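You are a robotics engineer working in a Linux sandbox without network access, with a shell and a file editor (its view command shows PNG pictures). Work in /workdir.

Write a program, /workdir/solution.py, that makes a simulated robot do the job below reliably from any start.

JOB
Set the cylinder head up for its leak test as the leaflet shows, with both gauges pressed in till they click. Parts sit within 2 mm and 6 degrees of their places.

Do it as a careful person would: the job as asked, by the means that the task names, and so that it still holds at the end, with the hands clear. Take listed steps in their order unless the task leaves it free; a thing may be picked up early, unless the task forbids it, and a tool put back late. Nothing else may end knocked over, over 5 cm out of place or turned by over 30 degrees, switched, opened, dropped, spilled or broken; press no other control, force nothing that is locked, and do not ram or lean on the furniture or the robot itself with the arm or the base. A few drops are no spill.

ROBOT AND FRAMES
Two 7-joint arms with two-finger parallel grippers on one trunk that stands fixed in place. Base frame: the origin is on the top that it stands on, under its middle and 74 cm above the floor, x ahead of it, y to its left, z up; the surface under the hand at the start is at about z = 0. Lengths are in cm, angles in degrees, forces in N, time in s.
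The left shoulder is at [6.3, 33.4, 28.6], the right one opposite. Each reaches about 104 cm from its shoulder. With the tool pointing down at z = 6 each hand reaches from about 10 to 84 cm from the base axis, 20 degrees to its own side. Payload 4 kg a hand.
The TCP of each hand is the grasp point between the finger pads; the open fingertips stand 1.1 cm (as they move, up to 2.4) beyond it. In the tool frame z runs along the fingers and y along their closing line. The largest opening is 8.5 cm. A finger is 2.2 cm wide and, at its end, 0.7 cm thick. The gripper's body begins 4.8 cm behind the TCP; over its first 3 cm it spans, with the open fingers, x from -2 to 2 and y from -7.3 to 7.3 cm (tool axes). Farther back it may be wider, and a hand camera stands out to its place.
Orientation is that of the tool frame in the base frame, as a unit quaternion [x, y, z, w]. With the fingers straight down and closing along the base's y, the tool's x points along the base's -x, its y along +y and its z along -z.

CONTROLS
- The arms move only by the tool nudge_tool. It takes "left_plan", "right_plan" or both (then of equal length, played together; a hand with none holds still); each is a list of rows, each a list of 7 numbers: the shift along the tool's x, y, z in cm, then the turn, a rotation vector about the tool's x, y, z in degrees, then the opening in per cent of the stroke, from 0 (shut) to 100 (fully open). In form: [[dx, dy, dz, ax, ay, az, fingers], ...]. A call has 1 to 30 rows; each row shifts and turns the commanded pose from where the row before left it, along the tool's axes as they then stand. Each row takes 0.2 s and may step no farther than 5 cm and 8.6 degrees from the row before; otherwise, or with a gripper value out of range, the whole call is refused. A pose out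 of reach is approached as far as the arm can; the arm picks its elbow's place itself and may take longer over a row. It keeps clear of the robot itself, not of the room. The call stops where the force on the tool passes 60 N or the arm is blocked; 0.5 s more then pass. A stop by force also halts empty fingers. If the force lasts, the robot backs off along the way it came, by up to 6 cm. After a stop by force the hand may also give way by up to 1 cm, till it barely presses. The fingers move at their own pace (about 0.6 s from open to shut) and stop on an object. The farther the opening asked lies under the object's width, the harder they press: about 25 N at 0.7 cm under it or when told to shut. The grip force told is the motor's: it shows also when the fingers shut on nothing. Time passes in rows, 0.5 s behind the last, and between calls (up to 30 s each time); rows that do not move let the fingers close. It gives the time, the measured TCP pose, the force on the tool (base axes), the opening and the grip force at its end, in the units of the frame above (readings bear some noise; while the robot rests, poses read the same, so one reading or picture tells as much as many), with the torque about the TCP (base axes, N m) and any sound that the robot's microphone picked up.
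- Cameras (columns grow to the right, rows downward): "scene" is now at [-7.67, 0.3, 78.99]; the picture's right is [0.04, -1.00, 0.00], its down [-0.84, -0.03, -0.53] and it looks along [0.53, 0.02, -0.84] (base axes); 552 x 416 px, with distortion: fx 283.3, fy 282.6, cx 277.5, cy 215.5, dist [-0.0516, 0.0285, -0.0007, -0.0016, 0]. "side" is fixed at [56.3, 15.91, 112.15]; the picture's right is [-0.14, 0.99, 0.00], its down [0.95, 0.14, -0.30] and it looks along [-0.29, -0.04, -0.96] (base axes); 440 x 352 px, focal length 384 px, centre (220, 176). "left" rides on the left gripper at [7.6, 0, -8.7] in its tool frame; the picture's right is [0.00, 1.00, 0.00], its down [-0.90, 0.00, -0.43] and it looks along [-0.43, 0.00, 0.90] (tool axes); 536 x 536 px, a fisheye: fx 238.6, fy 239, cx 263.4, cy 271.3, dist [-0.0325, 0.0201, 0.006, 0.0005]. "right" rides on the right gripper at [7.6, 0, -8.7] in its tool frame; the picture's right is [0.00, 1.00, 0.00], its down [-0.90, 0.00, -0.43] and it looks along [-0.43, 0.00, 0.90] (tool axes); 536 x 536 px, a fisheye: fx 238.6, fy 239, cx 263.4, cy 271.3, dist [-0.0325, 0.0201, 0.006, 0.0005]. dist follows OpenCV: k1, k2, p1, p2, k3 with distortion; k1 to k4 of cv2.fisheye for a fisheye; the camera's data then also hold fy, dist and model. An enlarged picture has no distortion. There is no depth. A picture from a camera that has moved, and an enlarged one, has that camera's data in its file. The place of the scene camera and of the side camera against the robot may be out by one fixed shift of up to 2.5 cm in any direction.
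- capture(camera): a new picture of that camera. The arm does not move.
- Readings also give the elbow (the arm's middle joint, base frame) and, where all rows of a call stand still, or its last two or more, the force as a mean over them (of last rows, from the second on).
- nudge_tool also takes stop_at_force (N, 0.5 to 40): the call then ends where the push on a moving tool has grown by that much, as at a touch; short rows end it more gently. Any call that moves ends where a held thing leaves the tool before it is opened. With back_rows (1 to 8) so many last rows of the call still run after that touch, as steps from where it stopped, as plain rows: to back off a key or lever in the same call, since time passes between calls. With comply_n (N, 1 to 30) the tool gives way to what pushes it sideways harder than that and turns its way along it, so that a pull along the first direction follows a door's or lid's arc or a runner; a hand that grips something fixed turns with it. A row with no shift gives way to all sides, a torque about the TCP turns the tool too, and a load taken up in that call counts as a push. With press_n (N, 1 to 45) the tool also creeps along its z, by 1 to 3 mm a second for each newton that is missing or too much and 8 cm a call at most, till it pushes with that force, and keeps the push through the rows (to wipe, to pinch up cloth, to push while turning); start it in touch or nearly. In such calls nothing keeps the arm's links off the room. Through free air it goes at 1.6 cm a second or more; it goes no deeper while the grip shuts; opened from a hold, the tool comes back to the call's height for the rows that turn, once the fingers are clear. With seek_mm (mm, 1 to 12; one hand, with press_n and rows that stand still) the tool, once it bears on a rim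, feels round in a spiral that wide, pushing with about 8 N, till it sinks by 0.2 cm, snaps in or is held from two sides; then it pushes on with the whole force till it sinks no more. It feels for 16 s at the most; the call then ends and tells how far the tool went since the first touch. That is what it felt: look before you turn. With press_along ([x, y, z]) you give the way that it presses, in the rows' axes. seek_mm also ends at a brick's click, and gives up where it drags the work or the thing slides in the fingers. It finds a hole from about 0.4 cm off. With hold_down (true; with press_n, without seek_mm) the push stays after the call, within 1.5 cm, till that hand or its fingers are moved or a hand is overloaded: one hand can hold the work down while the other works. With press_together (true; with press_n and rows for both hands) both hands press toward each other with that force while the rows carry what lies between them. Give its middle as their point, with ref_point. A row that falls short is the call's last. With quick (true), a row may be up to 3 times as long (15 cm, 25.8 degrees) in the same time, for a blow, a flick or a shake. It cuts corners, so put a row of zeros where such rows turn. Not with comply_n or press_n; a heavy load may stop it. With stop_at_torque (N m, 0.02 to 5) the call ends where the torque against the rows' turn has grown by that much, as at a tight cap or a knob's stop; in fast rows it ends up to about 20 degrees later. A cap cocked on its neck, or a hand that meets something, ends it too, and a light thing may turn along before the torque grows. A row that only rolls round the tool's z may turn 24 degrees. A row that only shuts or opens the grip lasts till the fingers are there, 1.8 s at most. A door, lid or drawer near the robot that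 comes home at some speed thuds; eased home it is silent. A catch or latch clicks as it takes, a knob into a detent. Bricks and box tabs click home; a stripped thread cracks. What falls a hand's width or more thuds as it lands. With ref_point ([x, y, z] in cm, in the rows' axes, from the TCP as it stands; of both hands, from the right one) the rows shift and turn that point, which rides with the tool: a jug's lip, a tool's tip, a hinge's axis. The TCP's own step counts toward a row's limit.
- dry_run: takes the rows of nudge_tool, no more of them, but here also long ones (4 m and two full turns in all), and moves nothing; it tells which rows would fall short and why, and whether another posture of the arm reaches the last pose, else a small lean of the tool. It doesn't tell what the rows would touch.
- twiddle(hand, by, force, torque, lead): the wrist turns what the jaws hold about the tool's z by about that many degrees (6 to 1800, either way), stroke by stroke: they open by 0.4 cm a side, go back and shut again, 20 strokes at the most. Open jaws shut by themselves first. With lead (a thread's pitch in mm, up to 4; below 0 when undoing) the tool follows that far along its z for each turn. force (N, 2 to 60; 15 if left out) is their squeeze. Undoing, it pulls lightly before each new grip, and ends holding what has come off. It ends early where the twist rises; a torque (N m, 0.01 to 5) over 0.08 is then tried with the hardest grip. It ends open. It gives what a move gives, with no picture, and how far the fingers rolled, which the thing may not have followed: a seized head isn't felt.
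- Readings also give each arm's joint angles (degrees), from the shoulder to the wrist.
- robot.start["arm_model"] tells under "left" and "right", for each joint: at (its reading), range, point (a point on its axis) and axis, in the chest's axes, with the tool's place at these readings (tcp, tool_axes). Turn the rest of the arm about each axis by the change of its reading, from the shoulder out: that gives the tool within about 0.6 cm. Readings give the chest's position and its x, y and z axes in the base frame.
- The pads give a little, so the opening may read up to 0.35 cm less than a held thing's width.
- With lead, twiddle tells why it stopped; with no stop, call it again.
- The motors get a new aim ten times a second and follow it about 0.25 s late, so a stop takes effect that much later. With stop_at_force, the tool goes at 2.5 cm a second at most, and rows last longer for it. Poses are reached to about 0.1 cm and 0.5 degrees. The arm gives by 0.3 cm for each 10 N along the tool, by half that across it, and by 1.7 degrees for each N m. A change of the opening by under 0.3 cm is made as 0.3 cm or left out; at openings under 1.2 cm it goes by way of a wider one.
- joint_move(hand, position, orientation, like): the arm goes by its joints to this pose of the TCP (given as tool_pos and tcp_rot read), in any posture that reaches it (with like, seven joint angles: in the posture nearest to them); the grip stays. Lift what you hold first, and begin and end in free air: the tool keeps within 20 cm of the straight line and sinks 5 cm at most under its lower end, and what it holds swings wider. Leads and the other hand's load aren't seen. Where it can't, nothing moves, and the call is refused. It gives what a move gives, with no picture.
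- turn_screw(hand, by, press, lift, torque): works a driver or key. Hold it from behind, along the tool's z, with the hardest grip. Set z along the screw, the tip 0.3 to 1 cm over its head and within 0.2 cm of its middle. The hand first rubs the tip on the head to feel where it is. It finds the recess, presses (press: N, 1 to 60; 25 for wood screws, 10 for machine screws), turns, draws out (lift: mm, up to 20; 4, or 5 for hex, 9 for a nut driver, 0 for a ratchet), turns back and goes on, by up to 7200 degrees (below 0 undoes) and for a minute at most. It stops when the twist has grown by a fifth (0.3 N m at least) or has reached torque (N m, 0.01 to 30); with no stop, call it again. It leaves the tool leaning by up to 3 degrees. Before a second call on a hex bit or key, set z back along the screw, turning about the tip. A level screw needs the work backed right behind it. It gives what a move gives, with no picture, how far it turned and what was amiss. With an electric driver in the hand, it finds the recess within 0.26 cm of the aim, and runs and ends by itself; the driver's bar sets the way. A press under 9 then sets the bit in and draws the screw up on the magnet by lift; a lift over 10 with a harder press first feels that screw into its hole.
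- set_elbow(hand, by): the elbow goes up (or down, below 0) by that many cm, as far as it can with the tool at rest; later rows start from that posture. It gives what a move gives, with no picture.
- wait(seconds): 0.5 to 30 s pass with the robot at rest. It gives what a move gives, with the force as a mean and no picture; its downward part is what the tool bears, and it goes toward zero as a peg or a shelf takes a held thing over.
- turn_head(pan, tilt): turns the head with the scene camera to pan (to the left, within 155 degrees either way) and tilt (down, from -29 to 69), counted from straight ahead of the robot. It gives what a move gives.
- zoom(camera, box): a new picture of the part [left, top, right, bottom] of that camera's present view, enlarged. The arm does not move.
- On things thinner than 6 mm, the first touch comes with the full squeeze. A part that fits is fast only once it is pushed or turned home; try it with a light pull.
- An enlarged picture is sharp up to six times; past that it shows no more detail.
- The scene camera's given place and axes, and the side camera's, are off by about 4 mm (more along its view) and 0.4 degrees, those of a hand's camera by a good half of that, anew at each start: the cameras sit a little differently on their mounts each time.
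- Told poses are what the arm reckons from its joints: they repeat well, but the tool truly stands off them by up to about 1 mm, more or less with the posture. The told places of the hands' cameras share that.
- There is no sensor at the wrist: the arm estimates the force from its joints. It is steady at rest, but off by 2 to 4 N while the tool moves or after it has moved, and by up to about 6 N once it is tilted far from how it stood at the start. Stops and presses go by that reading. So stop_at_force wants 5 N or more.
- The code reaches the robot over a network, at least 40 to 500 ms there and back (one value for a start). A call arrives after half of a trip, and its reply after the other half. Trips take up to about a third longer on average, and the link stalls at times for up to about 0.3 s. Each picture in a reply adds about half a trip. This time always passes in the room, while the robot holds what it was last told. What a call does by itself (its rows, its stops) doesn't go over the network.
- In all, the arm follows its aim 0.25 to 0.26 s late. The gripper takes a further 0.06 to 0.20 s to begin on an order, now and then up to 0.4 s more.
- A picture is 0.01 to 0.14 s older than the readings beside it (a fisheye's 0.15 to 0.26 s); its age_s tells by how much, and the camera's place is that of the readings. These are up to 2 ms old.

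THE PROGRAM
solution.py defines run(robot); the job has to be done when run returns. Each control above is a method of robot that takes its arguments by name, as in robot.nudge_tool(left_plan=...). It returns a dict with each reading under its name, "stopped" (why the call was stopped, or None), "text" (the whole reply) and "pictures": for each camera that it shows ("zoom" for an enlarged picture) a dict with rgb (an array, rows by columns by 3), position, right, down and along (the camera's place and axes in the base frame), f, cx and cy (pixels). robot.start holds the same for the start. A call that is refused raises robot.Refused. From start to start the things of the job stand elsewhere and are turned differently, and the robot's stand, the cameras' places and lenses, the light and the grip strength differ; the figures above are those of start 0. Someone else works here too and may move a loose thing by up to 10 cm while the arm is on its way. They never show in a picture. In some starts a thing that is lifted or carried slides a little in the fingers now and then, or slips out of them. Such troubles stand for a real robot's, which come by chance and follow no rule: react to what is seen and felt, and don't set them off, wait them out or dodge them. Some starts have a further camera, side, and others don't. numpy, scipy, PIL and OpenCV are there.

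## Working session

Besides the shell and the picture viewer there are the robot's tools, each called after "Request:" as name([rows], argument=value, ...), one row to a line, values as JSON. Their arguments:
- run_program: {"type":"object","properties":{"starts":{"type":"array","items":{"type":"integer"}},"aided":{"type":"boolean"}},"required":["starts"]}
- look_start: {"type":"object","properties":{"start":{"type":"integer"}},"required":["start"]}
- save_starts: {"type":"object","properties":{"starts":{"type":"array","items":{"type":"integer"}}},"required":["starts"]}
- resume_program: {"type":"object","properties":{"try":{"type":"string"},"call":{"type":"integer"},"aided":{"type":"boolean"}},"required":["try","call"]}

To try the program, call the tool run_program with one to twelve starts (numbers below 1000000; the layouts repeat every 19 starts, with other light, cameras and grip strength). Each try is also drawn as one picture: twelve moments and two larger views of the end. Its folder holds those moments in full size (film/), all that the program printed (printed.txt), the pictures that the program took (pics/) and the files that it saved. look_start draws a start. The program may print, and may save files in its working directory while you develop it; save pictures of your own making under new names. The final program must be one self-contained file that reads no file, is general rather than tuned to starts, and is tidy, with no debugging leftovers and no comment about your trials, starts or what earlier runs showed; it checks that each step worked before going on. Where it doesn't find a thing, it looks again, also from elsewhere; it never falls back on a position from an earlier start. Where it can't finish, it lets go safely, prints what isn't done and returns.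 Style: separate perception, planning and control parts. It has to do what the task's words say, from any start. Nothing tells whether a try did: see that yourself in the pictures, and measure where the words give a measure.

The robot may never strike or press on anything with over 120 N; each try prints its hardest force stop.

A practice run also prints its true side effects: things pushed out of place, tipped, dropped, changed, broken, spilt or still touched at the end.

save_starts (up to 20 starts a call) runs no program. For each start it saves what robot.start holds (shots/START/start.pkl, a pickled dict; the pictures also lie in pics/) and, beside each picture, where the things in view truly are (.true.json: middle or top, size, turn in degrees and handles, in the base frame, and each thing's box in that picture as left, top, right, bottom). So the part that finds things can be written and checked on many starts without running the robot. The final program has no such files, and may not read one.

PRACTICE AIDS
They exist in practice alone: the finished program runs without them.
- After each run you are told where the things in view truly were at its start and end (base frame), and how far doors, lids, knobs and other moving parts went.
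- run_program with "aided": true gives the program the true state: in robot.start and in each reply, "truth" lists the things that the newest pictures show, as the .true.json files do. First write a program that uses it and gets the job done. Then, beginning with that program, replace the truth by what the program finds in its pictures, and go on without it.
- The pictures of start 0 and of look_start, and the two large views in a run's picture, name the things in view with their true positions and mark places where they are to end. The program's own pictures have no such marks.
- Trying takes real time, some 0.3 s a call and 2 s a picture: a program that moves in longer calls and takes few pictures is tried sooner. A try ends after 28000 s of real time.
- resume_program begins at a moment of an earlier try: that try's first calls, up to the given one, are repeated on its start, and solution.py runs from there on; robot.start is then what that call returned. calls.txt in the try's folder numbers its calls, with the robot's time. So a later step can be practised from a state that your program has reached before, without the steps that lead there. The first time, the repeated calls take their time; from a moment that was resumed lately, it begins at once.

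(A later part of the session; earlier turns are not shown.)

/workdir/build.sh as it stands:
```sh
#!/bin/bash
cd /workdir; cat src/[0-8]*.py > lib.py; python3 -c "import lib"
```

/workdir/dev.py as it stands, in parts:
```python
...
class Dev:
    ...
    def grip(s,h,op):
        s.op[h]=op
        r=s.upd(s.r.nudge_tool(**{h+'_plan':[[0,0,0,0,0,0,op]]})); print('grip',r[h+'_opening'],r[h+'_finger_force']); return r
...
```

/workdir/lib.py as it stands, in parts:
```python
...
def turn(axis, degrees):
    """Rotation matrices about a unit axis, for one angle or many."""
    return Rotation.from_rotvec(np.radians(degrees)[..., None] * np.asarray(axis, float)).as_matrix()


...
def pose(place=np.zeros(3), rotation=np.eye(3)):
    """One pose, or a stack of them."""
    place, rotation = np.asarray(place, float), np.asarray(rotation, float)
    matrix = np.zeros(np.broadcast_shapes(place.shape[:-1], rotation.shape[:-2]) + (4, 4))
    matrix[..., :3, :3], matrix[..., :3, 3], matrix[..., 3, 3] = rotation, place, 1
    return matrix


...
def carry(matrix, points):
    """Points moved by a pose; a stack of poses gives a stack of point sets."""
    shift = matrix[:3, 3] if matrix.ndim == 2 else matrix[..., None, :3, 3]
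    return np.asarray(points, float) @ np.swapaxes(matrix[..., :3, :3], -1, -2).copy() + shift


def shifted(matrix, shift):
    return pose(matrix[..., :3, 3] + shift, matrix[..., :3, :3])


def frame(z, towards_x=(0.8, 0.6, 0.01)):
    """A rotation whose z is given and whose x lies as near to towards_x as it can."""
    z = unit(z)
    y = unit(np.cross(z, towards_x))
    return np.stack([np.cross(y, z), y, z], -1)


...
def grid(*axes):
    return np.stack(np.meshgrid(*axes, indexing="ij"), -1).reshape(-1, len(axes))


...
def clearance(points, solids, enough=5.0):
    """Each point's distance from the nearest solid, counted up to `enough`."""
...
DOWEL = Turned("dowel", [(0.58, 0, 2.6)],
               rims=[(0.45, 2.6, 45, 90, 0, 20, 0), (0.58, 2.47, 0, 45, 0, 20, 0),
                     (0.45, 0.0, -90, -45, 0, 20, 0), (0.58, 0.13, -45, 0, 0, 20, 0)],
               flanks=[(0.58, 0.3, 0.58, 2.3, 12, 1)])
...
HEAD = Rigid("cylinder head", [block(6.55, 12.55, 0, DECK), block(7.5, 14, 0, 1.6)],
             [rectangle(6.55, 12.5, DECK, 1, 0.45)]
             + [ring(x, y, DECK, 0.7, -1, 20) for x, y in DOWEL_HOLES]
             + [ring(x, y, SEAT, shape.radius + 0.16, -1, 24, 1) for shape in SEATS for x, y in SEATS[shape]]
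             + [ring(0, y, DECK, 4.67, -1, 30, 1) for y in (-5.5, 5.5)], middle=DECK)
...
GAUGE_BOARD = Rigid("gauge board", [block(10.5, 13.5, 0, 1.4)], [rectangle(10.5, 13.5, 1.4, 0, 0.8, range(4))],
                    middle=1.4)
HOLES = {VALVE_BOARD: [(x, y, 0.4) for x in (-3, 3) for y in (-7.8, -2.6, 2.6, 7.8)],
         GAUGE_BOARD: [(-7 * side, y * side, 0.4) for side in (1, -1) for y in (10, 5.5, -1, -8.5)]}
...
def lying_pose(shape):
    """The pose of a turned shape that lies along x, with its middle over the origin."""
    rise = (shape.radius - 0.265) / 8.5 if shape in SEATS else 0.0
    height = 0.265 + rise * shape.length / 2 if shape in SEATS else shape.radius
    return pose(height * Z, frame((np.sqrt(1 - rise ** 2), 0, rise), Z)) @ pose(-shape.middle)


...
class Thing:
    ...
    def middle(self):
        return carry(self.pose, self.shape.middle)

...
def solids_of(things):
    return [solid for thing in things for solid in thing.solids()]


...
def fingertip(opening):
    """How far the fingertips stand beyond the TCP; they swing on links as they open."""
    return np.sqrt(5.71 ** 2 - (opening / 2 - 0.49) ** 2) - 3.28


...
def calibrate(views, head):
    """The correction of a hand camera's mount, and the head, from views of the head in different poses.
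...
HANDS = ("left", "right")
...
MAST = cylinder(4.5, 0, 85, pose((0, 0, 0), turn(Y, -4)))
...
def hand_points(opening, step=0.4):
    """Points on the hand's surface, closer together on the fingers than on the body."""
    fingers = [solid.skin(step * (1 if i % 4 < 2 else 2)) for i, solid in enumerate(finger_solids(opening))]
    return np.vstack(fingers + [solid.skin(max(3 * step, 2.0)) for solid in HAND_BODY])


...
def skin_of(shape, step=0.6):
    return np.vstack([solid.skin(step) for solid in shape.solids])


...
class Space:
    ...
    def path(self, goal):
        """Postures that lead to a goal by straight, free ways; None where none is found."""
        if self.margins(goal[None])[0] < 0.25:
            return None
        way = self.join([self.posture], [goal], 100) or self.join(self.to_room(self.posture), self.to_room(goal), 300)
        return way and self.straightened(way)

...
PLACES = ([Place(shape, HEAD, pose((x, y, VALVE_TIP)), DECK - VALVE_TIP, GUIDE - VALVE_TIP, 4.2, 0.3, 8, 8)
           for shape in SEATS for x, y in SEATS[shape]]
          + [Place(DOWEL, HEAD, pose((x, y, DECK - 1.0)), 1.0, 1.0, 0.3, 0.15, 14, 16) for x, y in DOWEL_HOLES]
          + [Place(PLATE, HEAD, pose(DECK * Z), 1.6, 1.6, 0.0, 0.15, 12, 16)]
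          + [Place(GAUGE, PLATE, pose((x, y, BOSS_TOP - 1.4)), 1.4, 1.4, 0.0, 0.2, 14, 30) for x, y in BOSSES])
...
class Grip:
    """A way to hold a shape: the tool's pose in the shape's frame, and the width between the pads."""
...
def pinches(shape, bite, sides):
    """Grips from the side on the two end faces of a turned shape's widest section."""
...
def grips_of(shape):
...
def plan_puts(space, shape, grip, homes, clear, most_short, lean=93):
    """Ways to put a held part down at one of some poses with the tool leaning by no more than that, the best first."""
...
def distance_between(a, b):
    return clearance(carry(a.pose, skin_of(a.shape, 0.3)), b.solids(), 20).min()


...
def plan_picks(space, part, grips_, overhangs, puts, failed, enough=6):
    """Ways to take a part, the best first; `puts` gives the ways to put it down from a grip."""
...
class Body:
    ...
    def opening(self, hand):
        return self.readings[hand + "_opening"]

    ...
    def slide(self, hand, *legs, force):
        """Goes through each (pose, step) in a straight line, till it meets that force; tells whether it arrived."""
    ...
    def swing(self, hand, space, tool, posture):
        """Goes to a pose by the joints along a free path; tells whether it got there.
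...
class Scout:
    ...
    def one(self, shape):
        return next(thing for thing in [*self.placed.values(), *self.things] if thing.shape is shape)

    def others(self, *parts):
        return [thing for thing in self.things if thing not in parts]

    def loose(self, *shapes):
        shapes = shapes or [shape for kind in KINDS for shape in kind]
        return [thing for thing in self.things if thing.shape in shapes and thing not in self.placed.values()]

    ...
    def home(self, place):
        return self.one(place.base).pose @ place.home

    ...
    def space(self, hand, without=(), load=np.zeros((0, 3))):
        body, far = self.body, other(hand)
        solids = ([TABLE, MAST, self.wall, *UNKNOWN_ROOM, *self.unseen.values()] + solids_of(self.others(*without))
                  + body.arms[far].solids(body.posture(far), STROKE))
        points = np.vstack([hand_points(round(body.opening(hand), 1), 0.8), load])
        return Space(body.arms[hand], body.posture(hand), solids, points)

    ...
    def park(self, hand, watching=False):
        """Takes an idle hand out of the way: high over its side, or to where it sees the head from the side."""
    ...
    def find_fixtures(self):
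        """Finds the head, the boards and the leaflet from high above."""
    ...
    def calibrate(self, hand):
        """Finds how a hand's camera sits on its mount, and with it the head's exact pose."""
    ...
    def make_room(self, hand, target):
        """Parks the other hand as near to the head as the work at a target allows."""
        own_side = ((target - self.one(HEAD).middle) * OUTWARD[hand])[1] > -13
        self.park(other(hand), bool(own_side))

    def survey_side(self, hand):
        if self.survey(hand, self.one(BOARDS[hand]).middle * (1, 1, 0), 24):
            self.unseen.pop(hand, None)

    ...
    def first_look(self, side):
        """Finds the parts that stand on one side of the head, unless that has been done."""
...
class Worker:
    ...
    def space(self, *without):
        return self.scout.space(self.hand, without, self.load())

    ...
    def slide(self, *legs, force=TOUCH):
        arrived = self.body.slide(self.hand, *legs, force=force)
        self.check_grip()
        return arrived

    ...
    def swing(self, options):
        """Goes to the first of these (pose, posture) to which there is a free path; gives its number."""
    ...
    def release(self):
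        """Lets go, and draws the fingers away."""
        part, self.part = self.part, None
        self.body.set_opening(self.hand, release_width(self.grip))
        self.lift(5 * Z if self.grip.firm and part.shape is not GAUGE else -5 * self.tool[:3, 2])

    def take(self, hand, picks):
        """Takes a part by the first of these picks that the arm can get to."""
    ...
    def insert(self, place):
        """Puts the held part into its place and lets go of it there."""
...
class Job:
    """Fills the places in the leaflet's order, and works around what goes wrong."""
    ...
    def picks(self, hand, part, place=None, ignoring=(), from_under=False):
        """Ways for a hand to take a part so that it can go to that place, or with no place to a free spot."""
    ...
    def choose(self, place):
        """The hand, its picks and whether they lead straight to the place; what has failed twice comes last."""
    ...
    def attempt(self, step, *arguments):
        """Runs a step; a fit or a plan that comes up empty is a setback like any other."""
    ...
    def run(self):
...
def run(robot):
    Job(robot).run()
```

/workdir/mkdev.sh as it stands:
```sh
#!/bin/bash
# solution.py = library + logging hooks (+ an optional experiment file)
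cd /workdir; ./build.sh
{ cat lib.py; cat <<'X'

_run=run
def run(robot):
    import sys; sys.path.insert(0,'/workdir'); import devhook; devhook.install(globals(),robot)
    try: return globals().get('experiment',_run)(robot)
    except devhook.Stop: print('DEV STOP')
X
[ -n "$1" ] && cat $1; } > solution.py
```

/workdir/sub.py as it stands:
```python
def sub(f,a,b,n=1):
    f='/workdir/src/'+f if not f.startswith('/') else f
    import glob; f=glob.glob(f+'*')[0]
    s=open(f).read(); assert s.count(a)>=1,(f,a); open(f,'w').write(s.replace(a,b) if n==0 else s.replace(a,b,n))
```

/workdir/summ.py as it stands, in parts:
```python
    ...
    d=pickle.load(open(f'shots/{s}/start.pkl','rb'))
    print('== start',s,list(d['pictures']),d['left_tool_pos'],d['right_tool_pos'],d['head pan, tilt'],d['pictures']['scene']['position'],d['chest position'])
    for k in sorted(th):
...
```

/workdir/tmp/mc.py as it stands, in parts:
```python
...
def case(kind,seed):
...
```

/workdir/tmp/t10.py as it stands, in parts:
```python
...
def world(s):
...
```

```bash
cd /workdir && python - <<'E'
import cv2,numpy as np,glob,json
fs=sorted(glob.glob('runs/036_start608005/pics/*_zoom.png'),key=lambda f:int(f.split('/')[-1].split('_')[0]))
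print(len(fs))
fs=fs[-20:]
ims=[]
for f in fs:
    im=cv2.imread(f)
    s=360/max(im.shape[:2]); im=cv2.resize(im,None,fx=s,fy=s,interpolation=cv2.INTER_AREA)
    c=np.zeros((360,360,3),np.uint8); c[:im.shape[0],:im.shape[1]]=im
    cv2.putText(c,f.split('/')[-1][:4],(4,18),0,0.6,(0,255,255),2); ims.append(c)
rows=[np.hstack(ims[i:i+4]) for i in (0,4,8)]
cv2.imwrite('tmp/m608.png',np.vstack(rows))
E
grep -n "^HEAD = " -A14 lib.py; grep -n "GAUGE_BOARD = \|VALVE_BOARD = " -A3 lib.py;  grep -n "^def fingertip" -B6 -A40 lib.py
```

```text
1412
335:HEAD = Rigid("cylinder head", [block(6.55, 12.55, 0, DECK), block(7.5, 14, 0, 1.6)],
336-             [rectangle(6.55, 12.5, DECK, 1, 0.45)]
337-             + [ring(x, y, DECK, 0.7, -1, 20) for x, y in DOWEL_HOLES]
338-             + [ring(x, y, SEAT, shape.radius + 0.16, -1, 24, 1) for shape in SEATS for x, y in SEATS[shape]]
339-             + [ring(0, y, DECK, 4.67, -1, 30, 1) for y in (-5.5, 5.5)], middle=DECK)
340-
341-# What shows of a valve guide in an empty seat, in the frame of the valve that belongs there.
342-EMPTY_SEAT = Rigid("empty seat", [], [ring(0, 0, GUIDE - VALVE_TIP, radius, 0, 24) for radius in (0.7, 0.45)],
343-                   middle=GUIDE - VALVE_TIP)
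344-
345-# The plate's frame lies in its underside, y along its length.
346-BOSSES, BOSS_TOP = [(0, -6.2), (0, 6.2)], 2.6
347-CLEAR_SHEET, HANDLE = block(5.6, 12.6, 0, 1.0), block(2.5, 1.0, 1.0, 4.5)
348-PLATE = Rigid("test plate",
349-              [CLEAR_SHEET] + [cylinder(1.05, 1, BOSS_TOP, pose((x, y, 0))) for x, y in BOSSES] + [HANDLE],
356:VALVE_BOARD = Rigid("valve board", [block(6, 10.5, 0, 3.4)], [rectangle(6, 10.5, 3.4, 0, 0.6, range(4))], middle=3.4)
357:GAUGE_BOARD = Rigid("gauge board", [block(10.5, 13.5, 0, 1.4)], [rectangle(10.5, 13.5, 1.4, 0, 0.8, range(4))],
358-                    middle=1.4)
359-HOLES = {VALVE_BOARD: [(x, y, 0.4) for x in (-3, 3) for y in (-7.8, -2.6, 2.6, 7.8)],
360-         GAUGE_BOARD: [(-7 * side, y * side, 0.4) for side in (1, -1) for y in (10, 5.5, -1, -8.5)]}
396-
397-
398-# The hand, in the tool's frame.
399-STROKE, PAD_LENGTH, PAD_HALF = 8.5, 3.75, 1.1
400-
401-
402:def fingertip(opening):
403-    """How far the fingertips stand beyond the TCP; they swing on links as they open."""
404-    return np.sqrt(5.71 ** 2 - (opening / 2 - 0.49) ** 2) - 3.28
405-
406-
407-def finger_solids(opening):
408-    inner, tip = opening / 2, fingertip(opening)
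409-    knuckle = np.array([0, inner + 2.7, tip - 4.4])
410-    link = np.array([0, 5.8 + 0.13 * opening, tip - 8.8 - 0.15 * opening]) - knuckle
411-    finger = [Box((-PAD_HALF, inner, tip - PAD_LENGTH), (PAD_HALF, inner + 0.7, tip)),
412-              Box((-0.75, inner + 0.7, tip - PAD_LENGTH), (0.75, inner + 1.25, tip - 0.6)),
413-              Box((-1.5, inner, tip - 5.5), (1.5, inner + 2.9, tip - PAD_LENGTH + 0.15)),
414-              block(1.4, 0.8, -0.6, norm(link) + 0.6, pose(knuckle, frame(link, X)))]
415-    return finger + [solid.at(pose(rotation=turn(Z, 180))) for solid in finger]
416-
417-
418-PALM = block(2.0, 3.2, -7, -4.4)
419-HAND_BODY = [PALM, block(2.0, 4.4, -10.3, -6.5), cylinder(3.9, -17, -10.2),
420-             Box((-6, -1.6, -12.5), (-3.2, 1.6, -8.5)), Box((6, -1.6, -12.1), (10.1, 1.6, -8.4)),
421-             Box((3.5, -4.8, -17.4), (8.3, 4.8, -14.3))]
422-
423-
424-# =============================================================================
425-# Perception: pictures, and fitting outlines to them
426-# =============================================================================
427-
428-def camera_pose(picture):
429-    u, _, v = np.linalg.svd(np.stack([picture["right"], picture["down"], picture["along"]], 1))
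430-    return pose(picture["position"], u @ v)
431-
432-
433-def zoom_boxes(lens, camera, points, tiles):
434-    """Boxes in a fisheye picture whose enlargements together just show these points."""
435-    local = carry(inverse(camera), points)
436-    flat = np.clip(local[:, :2] / np.maximum(local[:, 2:], 0.5), (-1.0, -1.3), (1.0, 0.9))
437-    middle, half = (flat.min(0) + flat.max(0)) / 2, max(np.ptp(flat, axis=0).max() / 2 / tiles, 0.19)
438-    for tile in grid(np.arange(tiles), np.arange(tiles)):
439-        window = middle + half * (1.85 * (tile - (tiles - 1) / 2) + grid([-1, 0, 1], [-1, 0, 1]).reshape(3, 3, 2))
440-        radius = norm(window)[..., None] + 1e-9
441-        pixels = window / radius * np.arctan(radius) * lens["f"] + (lens["cx"], lens["cy"])
442-        box = [pixels[0, :, 0].max(), pixels[:, 0, 1].max(), pixels[2, :, 0].min(), pixels[:, 2, 1].min()]
```

View /workdir/tmp/m608.png

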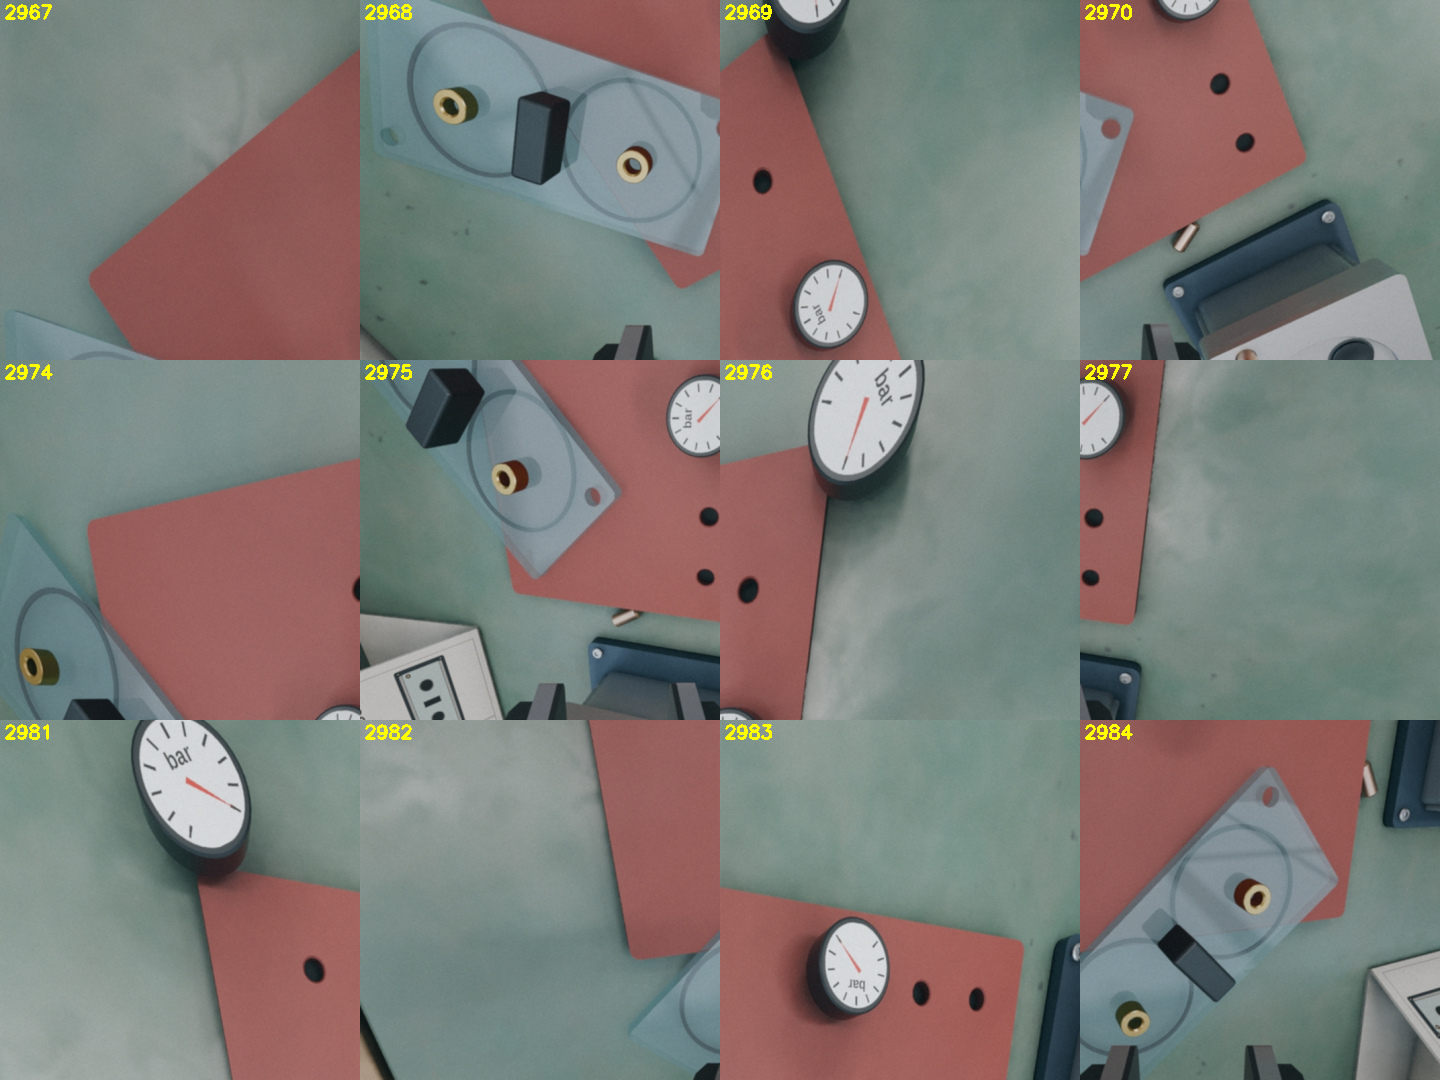

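```bash
cd /workdir && export OMP_NUM_THREADS=1 && cp lib.py tmp/lib_036.py && python - <<'E'
from sub import sub
sub('60','''    firm: bool = True       # fit to put the part in its place; the others only serve to set it aside
''','''    firm: bool = True       # fit to put the part in its place; the others only serve to set it aside
    give: float = 0.4       # by how much less than the width the pads may end up apart
''')
sub('60','''def either_way(values):
''','''def slanted_pinches(shape):
    """Grips from the side that close at a slant to a short pin, for one against an edge; it may turn between them."""
    for slant, lean, side in grid(either_way(range(15, 76, 15)), either_way((0, 15, 30)), either_way((0, 0.45, 0.8))):
        width = np.abs(turn(Y, slant)[2]) @ (2 * shape.radius, 0, shape.length)
        rotation = frame(-X, Y) @ turn(Z, slant) @ turn(Y, lean)
        tool = pose(shape.middle, rotation) @ pose((side, 0, 0.3 - fingertip(width)))
        if carry(tool, hand_points(width))[:, 0].min() > 0.08 - shape.radius:
            yield Grip(tool, width, 4 + 0.6 * side ** 2, firm=False, give=width - 0.8)


def either_way(values):
''')
sub('60','''                *pinches(shape, 0.9, (0, 0.5, 0.85))]
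''','''                *pinches(shape, 0.9, (0, 0.5, 0.85)), *slanted_pinches(shape)]
''')
sub('85','''        if not max(pick.grip.width - 0.4, 0.1) < body.opening(hand) < pick.grip.width + 0.3:
''','''        if not max(pick.grip.width - pick.grip.give, 0.1) < body.opening(hand) < pick.grip.width + 0.3:
''')
E
./build.sh; cat > tmp/mcwall.py <<'E'
# parts that have rolled against something
import sys; sys.path.insert(0,'/workdir'); sys.path.insert(0,'/workdir/tmp')
from mc import *
def rolled(kind,seed):
    job,place,part,s=case(kind,seed); sc=job.scout; rnd=np.random.default_rng(seed+77); shape=part.shape
    S=solids_of(sc.others(part))+[x.column for x in job.body.arms.values()]+[MAST]; head=sc.things[0].middle; side=1 if kind=='v' else -1
    while 1:
        c=np.array([head[0]+rnd.uniform(-12,18),head[1]+side*rnd.uniform(0,48),0])
        P=pose(c,turn(Z,rnd.uniform(0,360)))@lying_pose(shape)
        if 0<clearance(carry(P,skin_of(shape,.3))+.03*Z,S).min()<0.15: break
    part.pose=P; return job,place,part,s
def exact():
    job,place,part,s=None,None,None,None
    job=world(5); sc=job.scout
    for p in PLACES[:9]:
        L=sc.loose(p.shape); L[0].pose=sc.home(p); sc.placed[p]=L[0]
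    part=sc.loose(DOWEL)[0]; R=turn(Z,-25)@frame(X,Z); part.pose=pose(np.array([36.3,-11.9,.58])-R@DOWEL.middle,R)
    return job,PLACES[9],part,5
if __name__=='__main__':
  for seed in range(int(sys.argv[2]),int(sys.argv[3])):
    job,place,part,s=exact() if seed<0 else rolled(sys.argv[1],seed); sc=job.scout; t0=time.time()
    for h in HANDS: sc.park(h)
    near=min(sc.others(part),key=lambda t:distance_between(part,t)).shape.name
    try: hand,picks,direct=job.choose(place); p=picks[0]; out=hand[0]+(' direct ' if direct else ' aside ')+('' if p.part is part else 'OTHERPART ')+('SLANT ' if p.grip.give>.4 else '')+'w%.1f cost %.1f'%(p.grip.width,p.cost)
    except Trouble: out='NOPICK'
    print(seed,'L%d'%s,part.middle,part.axis,near,out,'t%.0f'%(time.time()-t0),flush=True)
E
python -c "
from lib import *
G=grips_of(DOWEL); print(len(G), sum(g.give>.4 for g in G), sorted({round(g.width,2) for g in G}))"
(timeout 200 python tmp/mcwall.py d -1 100 > tmp/mw_a.txt 2>&1 &) ; timeout 200 python tmp/mcwall.py d 100 200 > tmp/mw_b.txt 2>&1; cat tmp/mw_a.txt tmp/mw_b.txt
```

```text
236 110 [1.16, np.float64(1.79), np.float64(2.3), 2.6, np.float64(2.66), np.float64(2.81), np.float64(2.83)]
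Traceback (most recent call last):
  File "/workdir/tmp/mcwall.py", line 21, in <module>
    job,place,part,s=exact() if seed<0 else rolled(sys.argv[1],seed); sc=job.scout; t0=time.time()
                     ~~~~~^^
  File "/workdir/tmp/mcwall.py", line 16, in exact
    L=sc.loose(p.shape); L[0].pose=sc.home(p); sc.placed[p]=L[0]
                         ~^^^
IndexError: list index out of range
100 L14 [ 44.2 -38.6   0.6] [0.6 0.8 0. ] test plate r aside OTHERPART w2.0 cost 1.6 t2
101 L5 [40.3 -9.5  0.6] [-0.8 -0.6  0. ] cylinder head r aside w2.6 cost 11.7 t22
102 L8 [36.3 -4.   0.6] [-1.  0.  0.] cylinder head r aside w1.2 cost 7.3 t24
103 L10 [ 40.3 -46.4   0.6] [-0.1 -1.   0. ] gauge board r aside w1.2 cost 6.3 t25
104 L13 [18.5 -9.9  0.6] [-0.9 -0.5  0. ] cylinder head r aside SLANT w2.3 cost 13.5 t15
105 L5 [ 49.  -20.7   0.6] [-0.9  0.4  0. ] test plate r aside OTHERPART w2.0 cost 1.1 t1
106 L10 [ 19.5 -29.9   0.6] [-0.9 -0.4  0. ] gauge board l aside SLANT w1.8 cost 14.5 t16
107 L2 [40.9 -5.3  0.6] [-1.   0.1  0. ] gauge board r aside w2.6 cost 11.3 t30
108 L0 [ 32.1 -10.5   0.6] [0.4 0.9 0. ] cylinder head r direct w1.2 cost 8.3 t4
109 L10 [36.3 -6.4  0.6] [0.7 0.8 0. ] cylinder head r aside SLANT w2.7 cost 13.5 t12
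110 L11 [31.  -0.4  0.6] [-0.3  1.   0. ] cylinder head r aside SLANT w2.8 cost 13.5 t20
111 L9 [ 30.8 -15.4   0.6] [-0.7 -0.7  0. ] cylinder head r aside SLANT w2.7 cost 13.4 t16
```

```bash
cd /workdir && export OMP_NUM_THREADS=1 && python - <<'E'
s=open('tmp/mcwall.py').read()
s=s.replace("L=sc.loose(p.shape); L[0].pose=sc.home(p); sc.placed[p]=L[0]","L=sc.loose(p.shape) or [Thing(p.shape,pose())]; L[0].pose=sc.home(p); sc.placed[p]=L[0]; sc.things+=[t for t in L[:1] if t not in sc.things]")
open('tmp/mcwall.py','w').write(s)
E
grep -n "slipped\|left the tool" runs/036_start608005/calls.txt | head; python - <<'E'
# find the moment of the drop: pictures before the long series of surveys
import glob,json
L=[l.split() for l in open('/workdir/runs/036_start608005/calls.txt')]
last=[i for i,l in enumerate(L) if l[3]=='nudge_tool']
print([L[i][:2] for i in last[-40:]])
E
python tmp/mcwall.py d -1 0; cat devhook.py | sed -n 120,140p
```

```text
[['387', '701.6'], ['388', '703.8'], ['393', '724.8'], ['394', '725.8'], ['395', '728.4'], ['419', '763.8'], ['421', '770.4'], ['424', '775.9'], ['425', '777.1'], ['426', '779.3'], ['437', '797.3'], ['444', '805.3'], ['449', '814.9'], ['450', '816.3'], ['451', '818.9'], ['457', '828.8'], ['496', '896.8'], ['498', '901.2'], ['501', '906.8'], ['502', '908.0'], ['503', '910.3'], ['544', '980.5'], ['547', '988.0'], ['550', '993.5'], ['551', '994.5'], ['552', '999.2'], ['562', '1010.1'], ['568', '1017.7'], ['569', '1020.0'], ['570', '1021.0'], ['571', '1023.6'], ['1030', '1744.3'], ['2701', '4273.1'], ['2703', '4277.2'], ['2706', '4282.8'], ['2707', '4283.8'], ['2708', '4286.0'], ['2713', '4293.0'], ['2714', '4294.5'], ['2715', '4297.1']]
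-1 L5 [ 36.3 -11.9   0.6] [ 0.9 -0.4  0. ] gauge board r aside SLANT w2.8 cost 13.6 t20
                w.slide((G['shifted'](w.tool,d+2*Z),2))
            say('INJECT DROP',place.shape.name,share,w.tool[:3,3])
            b.set_opening(w.hand,b.opening(w.hand)+1.5); b.call('wait',seconds=1); b.set_opening(w.hand,0); w.check_grip()
        W.insert=dropping
    if 19000<=num<20000:
        rnd=np.random.default_rng(num); mode=(num-19000)//19
        G['PLACES']=PL[8:] if mode%2==0 else PL[:4] if mode%4==1 else PL[4:8]
        W=G['Worker']; insert=W.insert; count={}; G['SAME']=9; G['LIMIT']=3000
        def dropping(w,place):
            count[place]=count.get(place,0)+1
            if count[place]>(2 if place.shape.name=='gauge' else 1) or rnd.random()<0.2: return insert(w,place)
            b=w.body; T=G['shifted'](w.tool,rnd.normal(size=3)*(1.2,1.2,0)+rnd.uniform(0.5,3)*Z)
            T=T@G['pose'](rotation=G['turn'](G['Y'],rnd.normal()*(5 if place.shape.name=='test plate' else 15)))
            if w.space().gaps(T)>0.8: w.slide((T,2))
            say('INJECT DROP',place.shape.name,w.tool[:3,3])
            b.set_opening(w.hand,b.opening(w.hand)+1.5); b.call('wait',seconds=1); b.set_opening(w.hand,0); w.check_grip()
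            return insert(w,place)
        W.insert=dropping
```

```bash
cd /workdir && cat > tmp/exp_wall.py <<'E'
SAME=3; LIMIT=1300
def experiment(robot):
    global PLACES
    PLACES=PLACES[8:10]
    job=Job(robot); sc,w,b=job.scout,job.worker,job.body; rnd=np.random.default_rng(int(abs(robot.start['right_tool_pos'][0])*100))
    sc.find_fixtures()
    for h in reversed(HANDS): sc.calibrate(h)
    sc.first_look('right'); head=sc.one(HEAD); board=sc.one(GAUGE_BOARD)
    for part in list(sc.loose(DOWEL)):
        sc.make_room('right',part.middle); sp=sc.space('right',[part]); S=solids_of(sc.others(part))
        for k in range(12):
            while 1:
                c=np.array([head.middle[0]+rnd.uniform(-9,14),head.middle[1]-rnd.uniform(8,24),0]); a=rnd.uniform(0,360)
                P=pose(c,turn(Z,a))@lying_pose(DOWEL)
                if 12<a%90<78 and 0.03<clearance(carry(P,skin_of(DOWEL,.3))+.03*Z,S).min()<0.15 and all(distance_between(Thing(DOWEL,P),t)>4 for t in sc.loose() if t is not part): break
            P=shifted(P,0.6*Z)
            puts=lambda g:plan_puts(sp,DOWEL,g,P[None],1.5,1.2,60)
            picks=plan_picks(sp,part,[g for g in grips_of(DOWEL) if g.firm],solids_of(t for t in sc.others(part) if t.shape not in HOLES),puts,[],2)
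            if picks: break
        else: say('NO INJECT'); continue
        try:
            w.take('right',picks); P_=puts(w.grip); put=P_[w.swing([(p.hover,p.posture) for p in P_])]
            w.slide((shifted(put.home@w.grip.tool,put.short*Z),0.4),force=6); w.release(); say('INJECT DROP at',Thing(DOWEL,P).middle,P[:3,2],put.short)
        except (Trouble,IndexError) as e: say('inject trouble',e); job.attempt(job.tidy_up)
        sc.survey_side('right')
    job.run()
E
./mkdev.sh tmp/exp_wall.py
```

```text
(no output)
```

Request:
run_program(starts=[1012,1011,1009,1018,1021,1016], aided=true)

```text
start 1012: the program ran to its end; ended at 773 s after 305 calls; force stops 0; side effects: none; picture: runs/037_start1012/film.png
truly, at the start (base frame, cm): intake valve middle [27.0, 47.4, 0.9], turned -50.0 degrees; intake valve middle [37.0, 36.6, 4.8], turned -90.0 degrees; intake valve middle [31.0, 31.4, 4.8], turned -90.0 degrees; intake valve middle [34.0, 23.3, 4.4], turned -100.0 degrees; exhaust valve middle [39.3, 52.1, 0.8], turned -143.0 degrees; exhaust valve middle [26.2, 38.9, 0.8], turned -163.0 degrees; exhaust valve middle [37.0, 31.4, 4.8], turned -90.0 degrees; exhaust valve middle [14.5, 22.3, 0.8], turned -100.0 degrees; deck dowel middle [31.0, -11.6, 1.3], turned -144.0 degrees; deck dowel middle [29.5, -21.0, 1.7], turned -90.0 degrees; test plate middle [48.0, -28.2, 3.6], turned -48.0 degrees; vacuum gauge middle [29.5, -27.5, 2.7], turned -90.0 degrees; vacuum gauge middle [24.7, -39.6, 2.3], turned 118.0 degrees; test head middle [32.5, 5.0, 5.3], turned -90.0 degrees; valve board middle [34.0, 34.0, 1.7], turned -90.0 degrees; leak test leaflet middle [61.4, 13.7, 13.3], turned -87.0 degrees
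truly, at the end (base frame, cm): intake valve middle [27.0, 47.4, 0.9], turned -50.0 degrees; intake valve middle [37.0, 36.6, 4.8], turned -90.0 degrees; intake valve middle [31.0, 31.4, 4.8], turned -90.0 degrees; intake valve middle [34.0, 23.3, 4.4], turned -100.0 degrees; exhaust valve middle [39.3, 52.1, 0.8], turned -143.0 degrees; exhaust valve middle [26.2, 38.9, 0.8], turned -163.0 degrees; exhaust valve middle [37.0, 31.4, 4.8], turned -90.0 degrees; exhaust valve middle [14.5, 22.3, 0.8], turned -100.0 degrees; deck dowel middle [36.5, -6.4, 10.9], turned -144.0 degrees; deck dowel middle [28.5, 16.4, 10.9], turned 85.0 degrees; test plate middle [48.0, -28.2, 3.6], turned -48.0 degrees; vacuum gauge middle [29.5, -27.5, 2.7], turned -90.0 degrees; vacuum gauge middle [24.7, -39.6, 2.3], turned 118.0 degrees
Setback: the right arm finds no free way
The head is set up for its leak test.

start 1011: the program ran to its end; ended at 817 s after 394 calls; force stops 0; side effects: none; picture: runs/037_start1011/film.png
truly, at the start (base frame, cm): intake valve middle [20.2, 35.3, 0.9], turned 179.0 degrees; intake valve middle [30.6, 31.4, 4.8], turned -95.0 degrees; intake valve middle [24.2, 26.7, 4.8], turned -95.0 degrees; intake valve middle [29.7, 21.0, 4.8], turned -95.0 degrees; exhaust valve middle [31.1, 36.5, 4.8], turned -95.0 degrees; exhaust valve middle [24.7, 31.9, 4.8], turned -95.0 degrees; exhaust valve middle [30.2, 26.2, 4.8], turned -95.0 degrees; exhaust valve middle [19.3, 19.9, 0.8], turned 27.0 degrees; deck dowel middle [21.9, -23.9, 1.7], turned -88.0 degrees; deck dowel middle [22.0, -28.4, 1.7], turned -88.0 degrees; test plate middle [41.1, -34.5, 3.5], turned 103.0 degrees; vacuum gauge middle [22.2, -34.9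, 2.7], turned -88.0 degrees; vacuum gauge middle [22.4, -42.4, 2.7], turned -88.0 degrees; test head middle [27.5, 0.0, 5.3], turned -90.0 degrees; leak test leaflet middle [55.1, 7.3, 13.3], turned -94.0 degrees; valve board middle [27.4, 29.0, 1.7], turned -95.0 degrees
truly, at the end (base frame, cm): intake valve middle [20.2, 35.3, 0.9], turned 179.0 degrees; intake valve middle [30.6, 31.4, 4.8], turned -95.0 degrees; intake valve middle [24.2, 26.7, 4.8], turned -95.0 degrees; intake valve middle [29.7, 21.0, 4.8], turned -95.0 degrees; exhaust valve middle [31.1, 36.5, 4.8], turned -95.0 degrees; exhaust valve middle [24.7, 31.9, 4.8], turned -95.0 degrees; exhaust valve middle [30.2, 26.2, 4.8], turned -95.0 degrees; exhaust valve middle [19.3, 19.9, 0.8], turned 27.0 degrees; deck dowel middle [23.5, 11.4, 10.9], turned -6.0 degrees; deck dowel middle [31.5, -11.4, 10.9], turned 170.0 degrees; test plate middle [41.1, -34.5, 3.5], turned 103.0 degrees; vacuum gauge middle [22.2, -34.9, 2.7], turned -88.0 degrees; vacuum gauge middle [22.4, -42.4, 2.7], turned -88.0 degrees
The head is set up for its leak test.

start 1009: the program ran to its end; ended at 879 s after 480 calls; force stops 0; side effects: none; picture: runs/037_start1009/film.png
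truly, at the start (base frame, cm): intake valve middle [22.9, 49.6, 3.4], turned 6.0 degrees; intake valve middle [30.6, 39.5, 4.8], turned -103.0 degrees; intake valve middle [23.6, 35.8, 4.8], turned -103.0 degrees; intake valve middle [28.2, 29.4, 4.8], turned -103.0 degrees; exhaust valve middle [31.2, 50.6, 0.8], turned -143.0 degrees; exhaust valve middle [24.8, 40.9, 4.8], turned -103.0 degrees; exhaust valve middle [29.4, 34.5, 4.8], turned -103.0 degrees; exhaust valve middle [22.4, 30.8, 4.8], turned -103.0 degrees; deck dowel middle [19.6, -36.4, 1.3], turned 30.0 degrees; deck dowel middle [43.2, -17.6, 1.3], turned -166.0 degrees; test plate middle [35.1, -19.7, 3.7], turned -89.0 degrees; vacuum gauge middle [24.1, -20.8, 2.7], turned -89.0 degrees; vacuum gauge middle [24.2, -28.3, 2.7], turned -89.0 degrees; test head middle [27.5, 10.0, 5.3], turned -90.0 degrees; valve board middle [27.1, 37.7, 1.7], turned -103.0 degrees; leak test leaflet middle [56.5, 20.2, 13.3], turned -89.0 degrees
truly, at the end (base frame, cm): intake valve middle [22.9, 49.6, 3.4], turned 6.0 degrees; intake valve middle [30.6, 39.5, 4.8], turned -103.0 degrees; intake valve middle [23.6, 35.8, 4.8], turned -103.0 degrees; intake valve middle [28.2, 29.4, 4.8], turned -103.0 degrees; exhaust valve middle [31.2, 50.6, 0.8], turned -143.0 degrees; exhaust valve middle [24.8, 40.9, 4.8], turned -103.0 degrees; exhaust valve middle [29.4, 34.5, 4.8], turned -103.0 degrees; exhaust valve middle [22.4, 30.8, 4.8], turned -103.0 degrees; deck dowel middle [37.5, -5.2, 0.6], turned -71.0 degrees; deck dowel middle [31.5, -1.4, 10.9], turned -175.0 degrees; test plate middle [35.1, -19.7, 3.7], turned -89.0 degrees; vacuum gauge middle [24.1, -20.8, 2.7], turned -89.0 degrees; vacuum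 gauge middle [24.2, -28.3, 2.7], turned -89.0 degrees; valve board middle [27.1, 37.7, 1.7], turned -103.0 degrees; leak test leaflet middle [56.5, 20.2, 13.3], turned -89.0 degrees; test head middle [27.5, 10.0, 5.3], turned -90.0 degrees
Setback: no dowel can be gripped
Setback: no dowel can be gripped
Setback: no dowel can be gripped
DEV STOP

start 1018: the program ran to its end; ended at 782 s after 343 calls; force stops 0; side effects: none; picture: runs/037_start1018/film.png
truly, at the start (base frame, cm): intake valve middle [21.0, 41.8, 4.8], turned -90.0 degrees; intake valve middle [27.0, 36.6, 4.8], turned -90.0 degrees; intake valve middle [15.7, 28.9, 0.9], turned 26.0 degrees; intake valve middle [31.8, 26.8, 2.6], turned -141.0 degrees; exhaust valve middle [27.0, 41.8, 4.8], turned -90.0 degrees; exhaust valve middle [21.0, 36.6, 4.8], turned -90.0 degrees; exhaust valve middle [27.0, 31.4, 4.8], turned -90.0 degrees; exhaust valve middle [15.0, 32.1, 2.1], turned 140.0 degrees; deck dowel middle [18.4, -17.4, 1.7], turned -92.0 degrees; deck dowel middle [25.6, -11.6, 1.3], turned 55.0 degrees; test plate middle [32.4, -37.7, 3.7], turned -62.0 degrees; vacuum gauge middle [17.9, -28.3, 2.7], turned -92.0 degrees; vacuum gauge middle [16.2, -41.4, 2.3], turned 136.0 degrees; test head middle [22.5, 5.0, 5.3], turned -90.0 degrees; leak test leaflet middle [50.7, 16.8, 13.3], turned -91.0 degrees; valve board middle [24.0, 34.0, 1.7], turned -90.0 degrees
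truly, at the end (base frame, cm): intake valve middle [21.0, 41.8, 4.8], turned -90.0 degrees; intake valve middle [27.0, 36.6, 4.8], turned -90.0 degrees; intake valve middle [15.7, 28.9, 0.9], turned 26.0 degrees; intake valve middle [31.8, 26.8, 2.6], turned -141.0 degrees; exhaust valve middle [27.0, 41.8, 4.8], turned -90.0 degrees; exhaust valve middle [21.0, 36.6, 4.8], turned -90.0 degrees; exhaust valve middle [27.0, 31.4, 4.8], turned -90.0 degrees; exhaust valve middle [15.0, 32.1, 2.1], turned 140.0 degrees; deck dowel middle [26.5, -6.4, 10.9], turned 103.0 degrees; deck dowel middle [18.5, 16.4, 10.9], turned 40.0 degrees; test plate middle [32.4, -37.7, 3.7], turned -62.0 degrees; vacuum gauge middle [17.9, -28.3, 2.7], turned -92.0 degrees; vacuum gauge middle [16.2, -41.4, 2.3], turned 136.0 degrees
The head is set up for its leak test.

start 1021: the program ran to its end; ended at 704 s after 342 calls; force stops 0; side effects: none; picture: runs/037_start1021/film.png
truly, at the start (base frame, cm): intake valve middle [33.4, 41.2, 4.8], turned -96.0 degrees; intake valve middle [38.8, 35.4, 4.8], turned -96.0 degrees; intake valve middle [32.3, 30.8, 4.8], turned -96.0 degrees; intake valve middle [42.5, 24.8, 2.6], turned -20.0 degrees; exhaust valve middle [39.3, 40.6, 4.8], turned -96.0 degrees; exhaust valve middle [32.8, 36.0, 4.8], turned -96.0 degrees; exhaust valve middle [38.3, 30.2, 4.8], turned -96.0 degrees; exhaust valve middle [31.8, 25.6, 4.8], turned -96.0 degrees; deck dowel middle [47.8, -11.8, 1.3], turned 24.0 degrees; deck dowel middle [29.6, -22.8, 1.7], turned -109.0 degrees; test plate middle [44.7, -35.0, 3.6], turned -153.0 degrees; vacuum gauge middle [27.5, -29.0, 2.7], turned -109.0 degrees; vacuum gauge middle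 [25.1, -36.1, 2.7], turned -109.0 degrees; test head middle [32.5, 5.0, 5.3], turned -90.0 degrees; valve board middle [35.6, 33.1, 1.7], turned -96.0 degrees; leak test leaflet middle [61.2, 3.7, 13.3], turned -92.0 degrees
truly, at the end (base frame, cm): intake valve middle [33.4, 41.2, 4.8], turned -96.0 degrees; intake valve middle [38.8, 35.4, 4.8], turned -96.0 degrees; intake valve middle [32.3, 30.8, 4.8], turned -96.0 degrees; intake valve middle [42.5, 24.8, 2.6], turned -20.0 degrees; exhaust valve middle [39.3, 40.6, 4.8], turned -96.0 degrees; exhaust valve middle [32.8, 36.0, 4.8], turned -96.0 degrees; exhaust valve middle [38.3, 30.2, 4.8], turned -96.0 degrees; exhaust valve middle [31.8, 25.6, 4.8], turned -96.0 degrees; deck dowel middle [36.5, -6.4, 10.9], turned 52.0 degrees; deck dowel middle [28.5, 16.4, 10.9], turned 79.0 degrees; test plate middle [44.7, -35.0, 3.6], turned -153.0 degrees; vacuum gauge middle [27.5, -29.0, 2.7], turned -109.0 degrees; vacuum gauge middle [25.1, -36.1, 2.7], turned -109.0 degrees
The head is set up for its leak test.

start 1016: the program ran to its end; ended at 1270 s after 787 calls; force stops 0; side effects: none; picture: runs/037_start1016/film.png
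truly, at the start (base frame, cm): intake valve middle [24.3, 38.5, 4.8], turned -86.0 degrees; intake valve middle [30.7, 33.7, 4.8], turned -86.0 degrees; intake valve middle [25.0, 28.2, 4.8], turned -86.0 degrees; intake valve middle [21.2, 22.9, 0.9], turned 1.0 degrees; exhaust valve middle [34.0, 40.6, 0.8], turned 14.0 degrees; exhaust valve middle [24.7, 33.4, 4.8], turned -86.0 degrees; exhaust valve middle [31.4, 17.0, 0.8], turned -96.0 degrees; exhaust valve middle [38.1, 20.3, 0.8], turned 170.0 degrees; deck dowel middle [23.4, -23.6, 1.7], turned -95.0 degrees; deck dowel middle [23.0, -28.0, 1.7], turned -95.0 degrees; test plate middle [39.7, -37.4, 3.7], turned -146.0 degrees; vacuum gauge middle [22.5, -34.5, 2.7], turned -95.0 degrees; vacuum gauge middle [21.9, -42.0, 2.7], turned -95.0 degrees; leak test leaflet middle [55.7, 4.3, 13.3], turned -87.0 degrees; test head middle [27.5, 0.0, 5.3], turned -90.0 degrees; valve board middle [27.8, 31.0, 1.7], turned -86.0 degrees
truly, at the end (base frame, cm): intake valve middle [24.3, 38.5, 4.8], turned -86.0 degrees; intake valve middle [30.7, 33.7, 4.8], turned -86.0 degrees; intake valve middle [25.0, 28.2, 4.8], turned -86.0 degrees; intake valve middle [21.2, 22.9, 0.9], turned 1.0 degrees; exhaust valve middle [34.0, 40.6, 0.8], turned 14.0 degrees; exhaust valve middle [24.7, 33.4, 4.8], turned -86.0 degrees; exhaust valve middle [31.4, 17.0, 0.8], turned -96.0 degrees; exhaust valve middle [38.1, 20.3, 0.8], turned 170.0 degrees; deck dowel middle [31.5, -11.4, 10.9], turned -148.0 degrees; deck dowel middle [36.6, -7.9, 0.6], turned 58.0 degrees; test plate middle [39.8, -37.4, 3.7], turned -146.0 degrees; vacuum gauge middle [22.5, -34.5, 2.7], turned -95.0 degrees; vacuum gauge middle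 [21.9, -42.0, 2.7], turned -95.0 degrees; gauge board middle [29.5, -34.1, 0.7], turned -95.0 degrees; valve board middle [27.8, 31.0, 1.7], turned -86.0 degrees; test head middle [27.5, 0.0, 5.3], turned -90.0 degrees
DEV STOP
```

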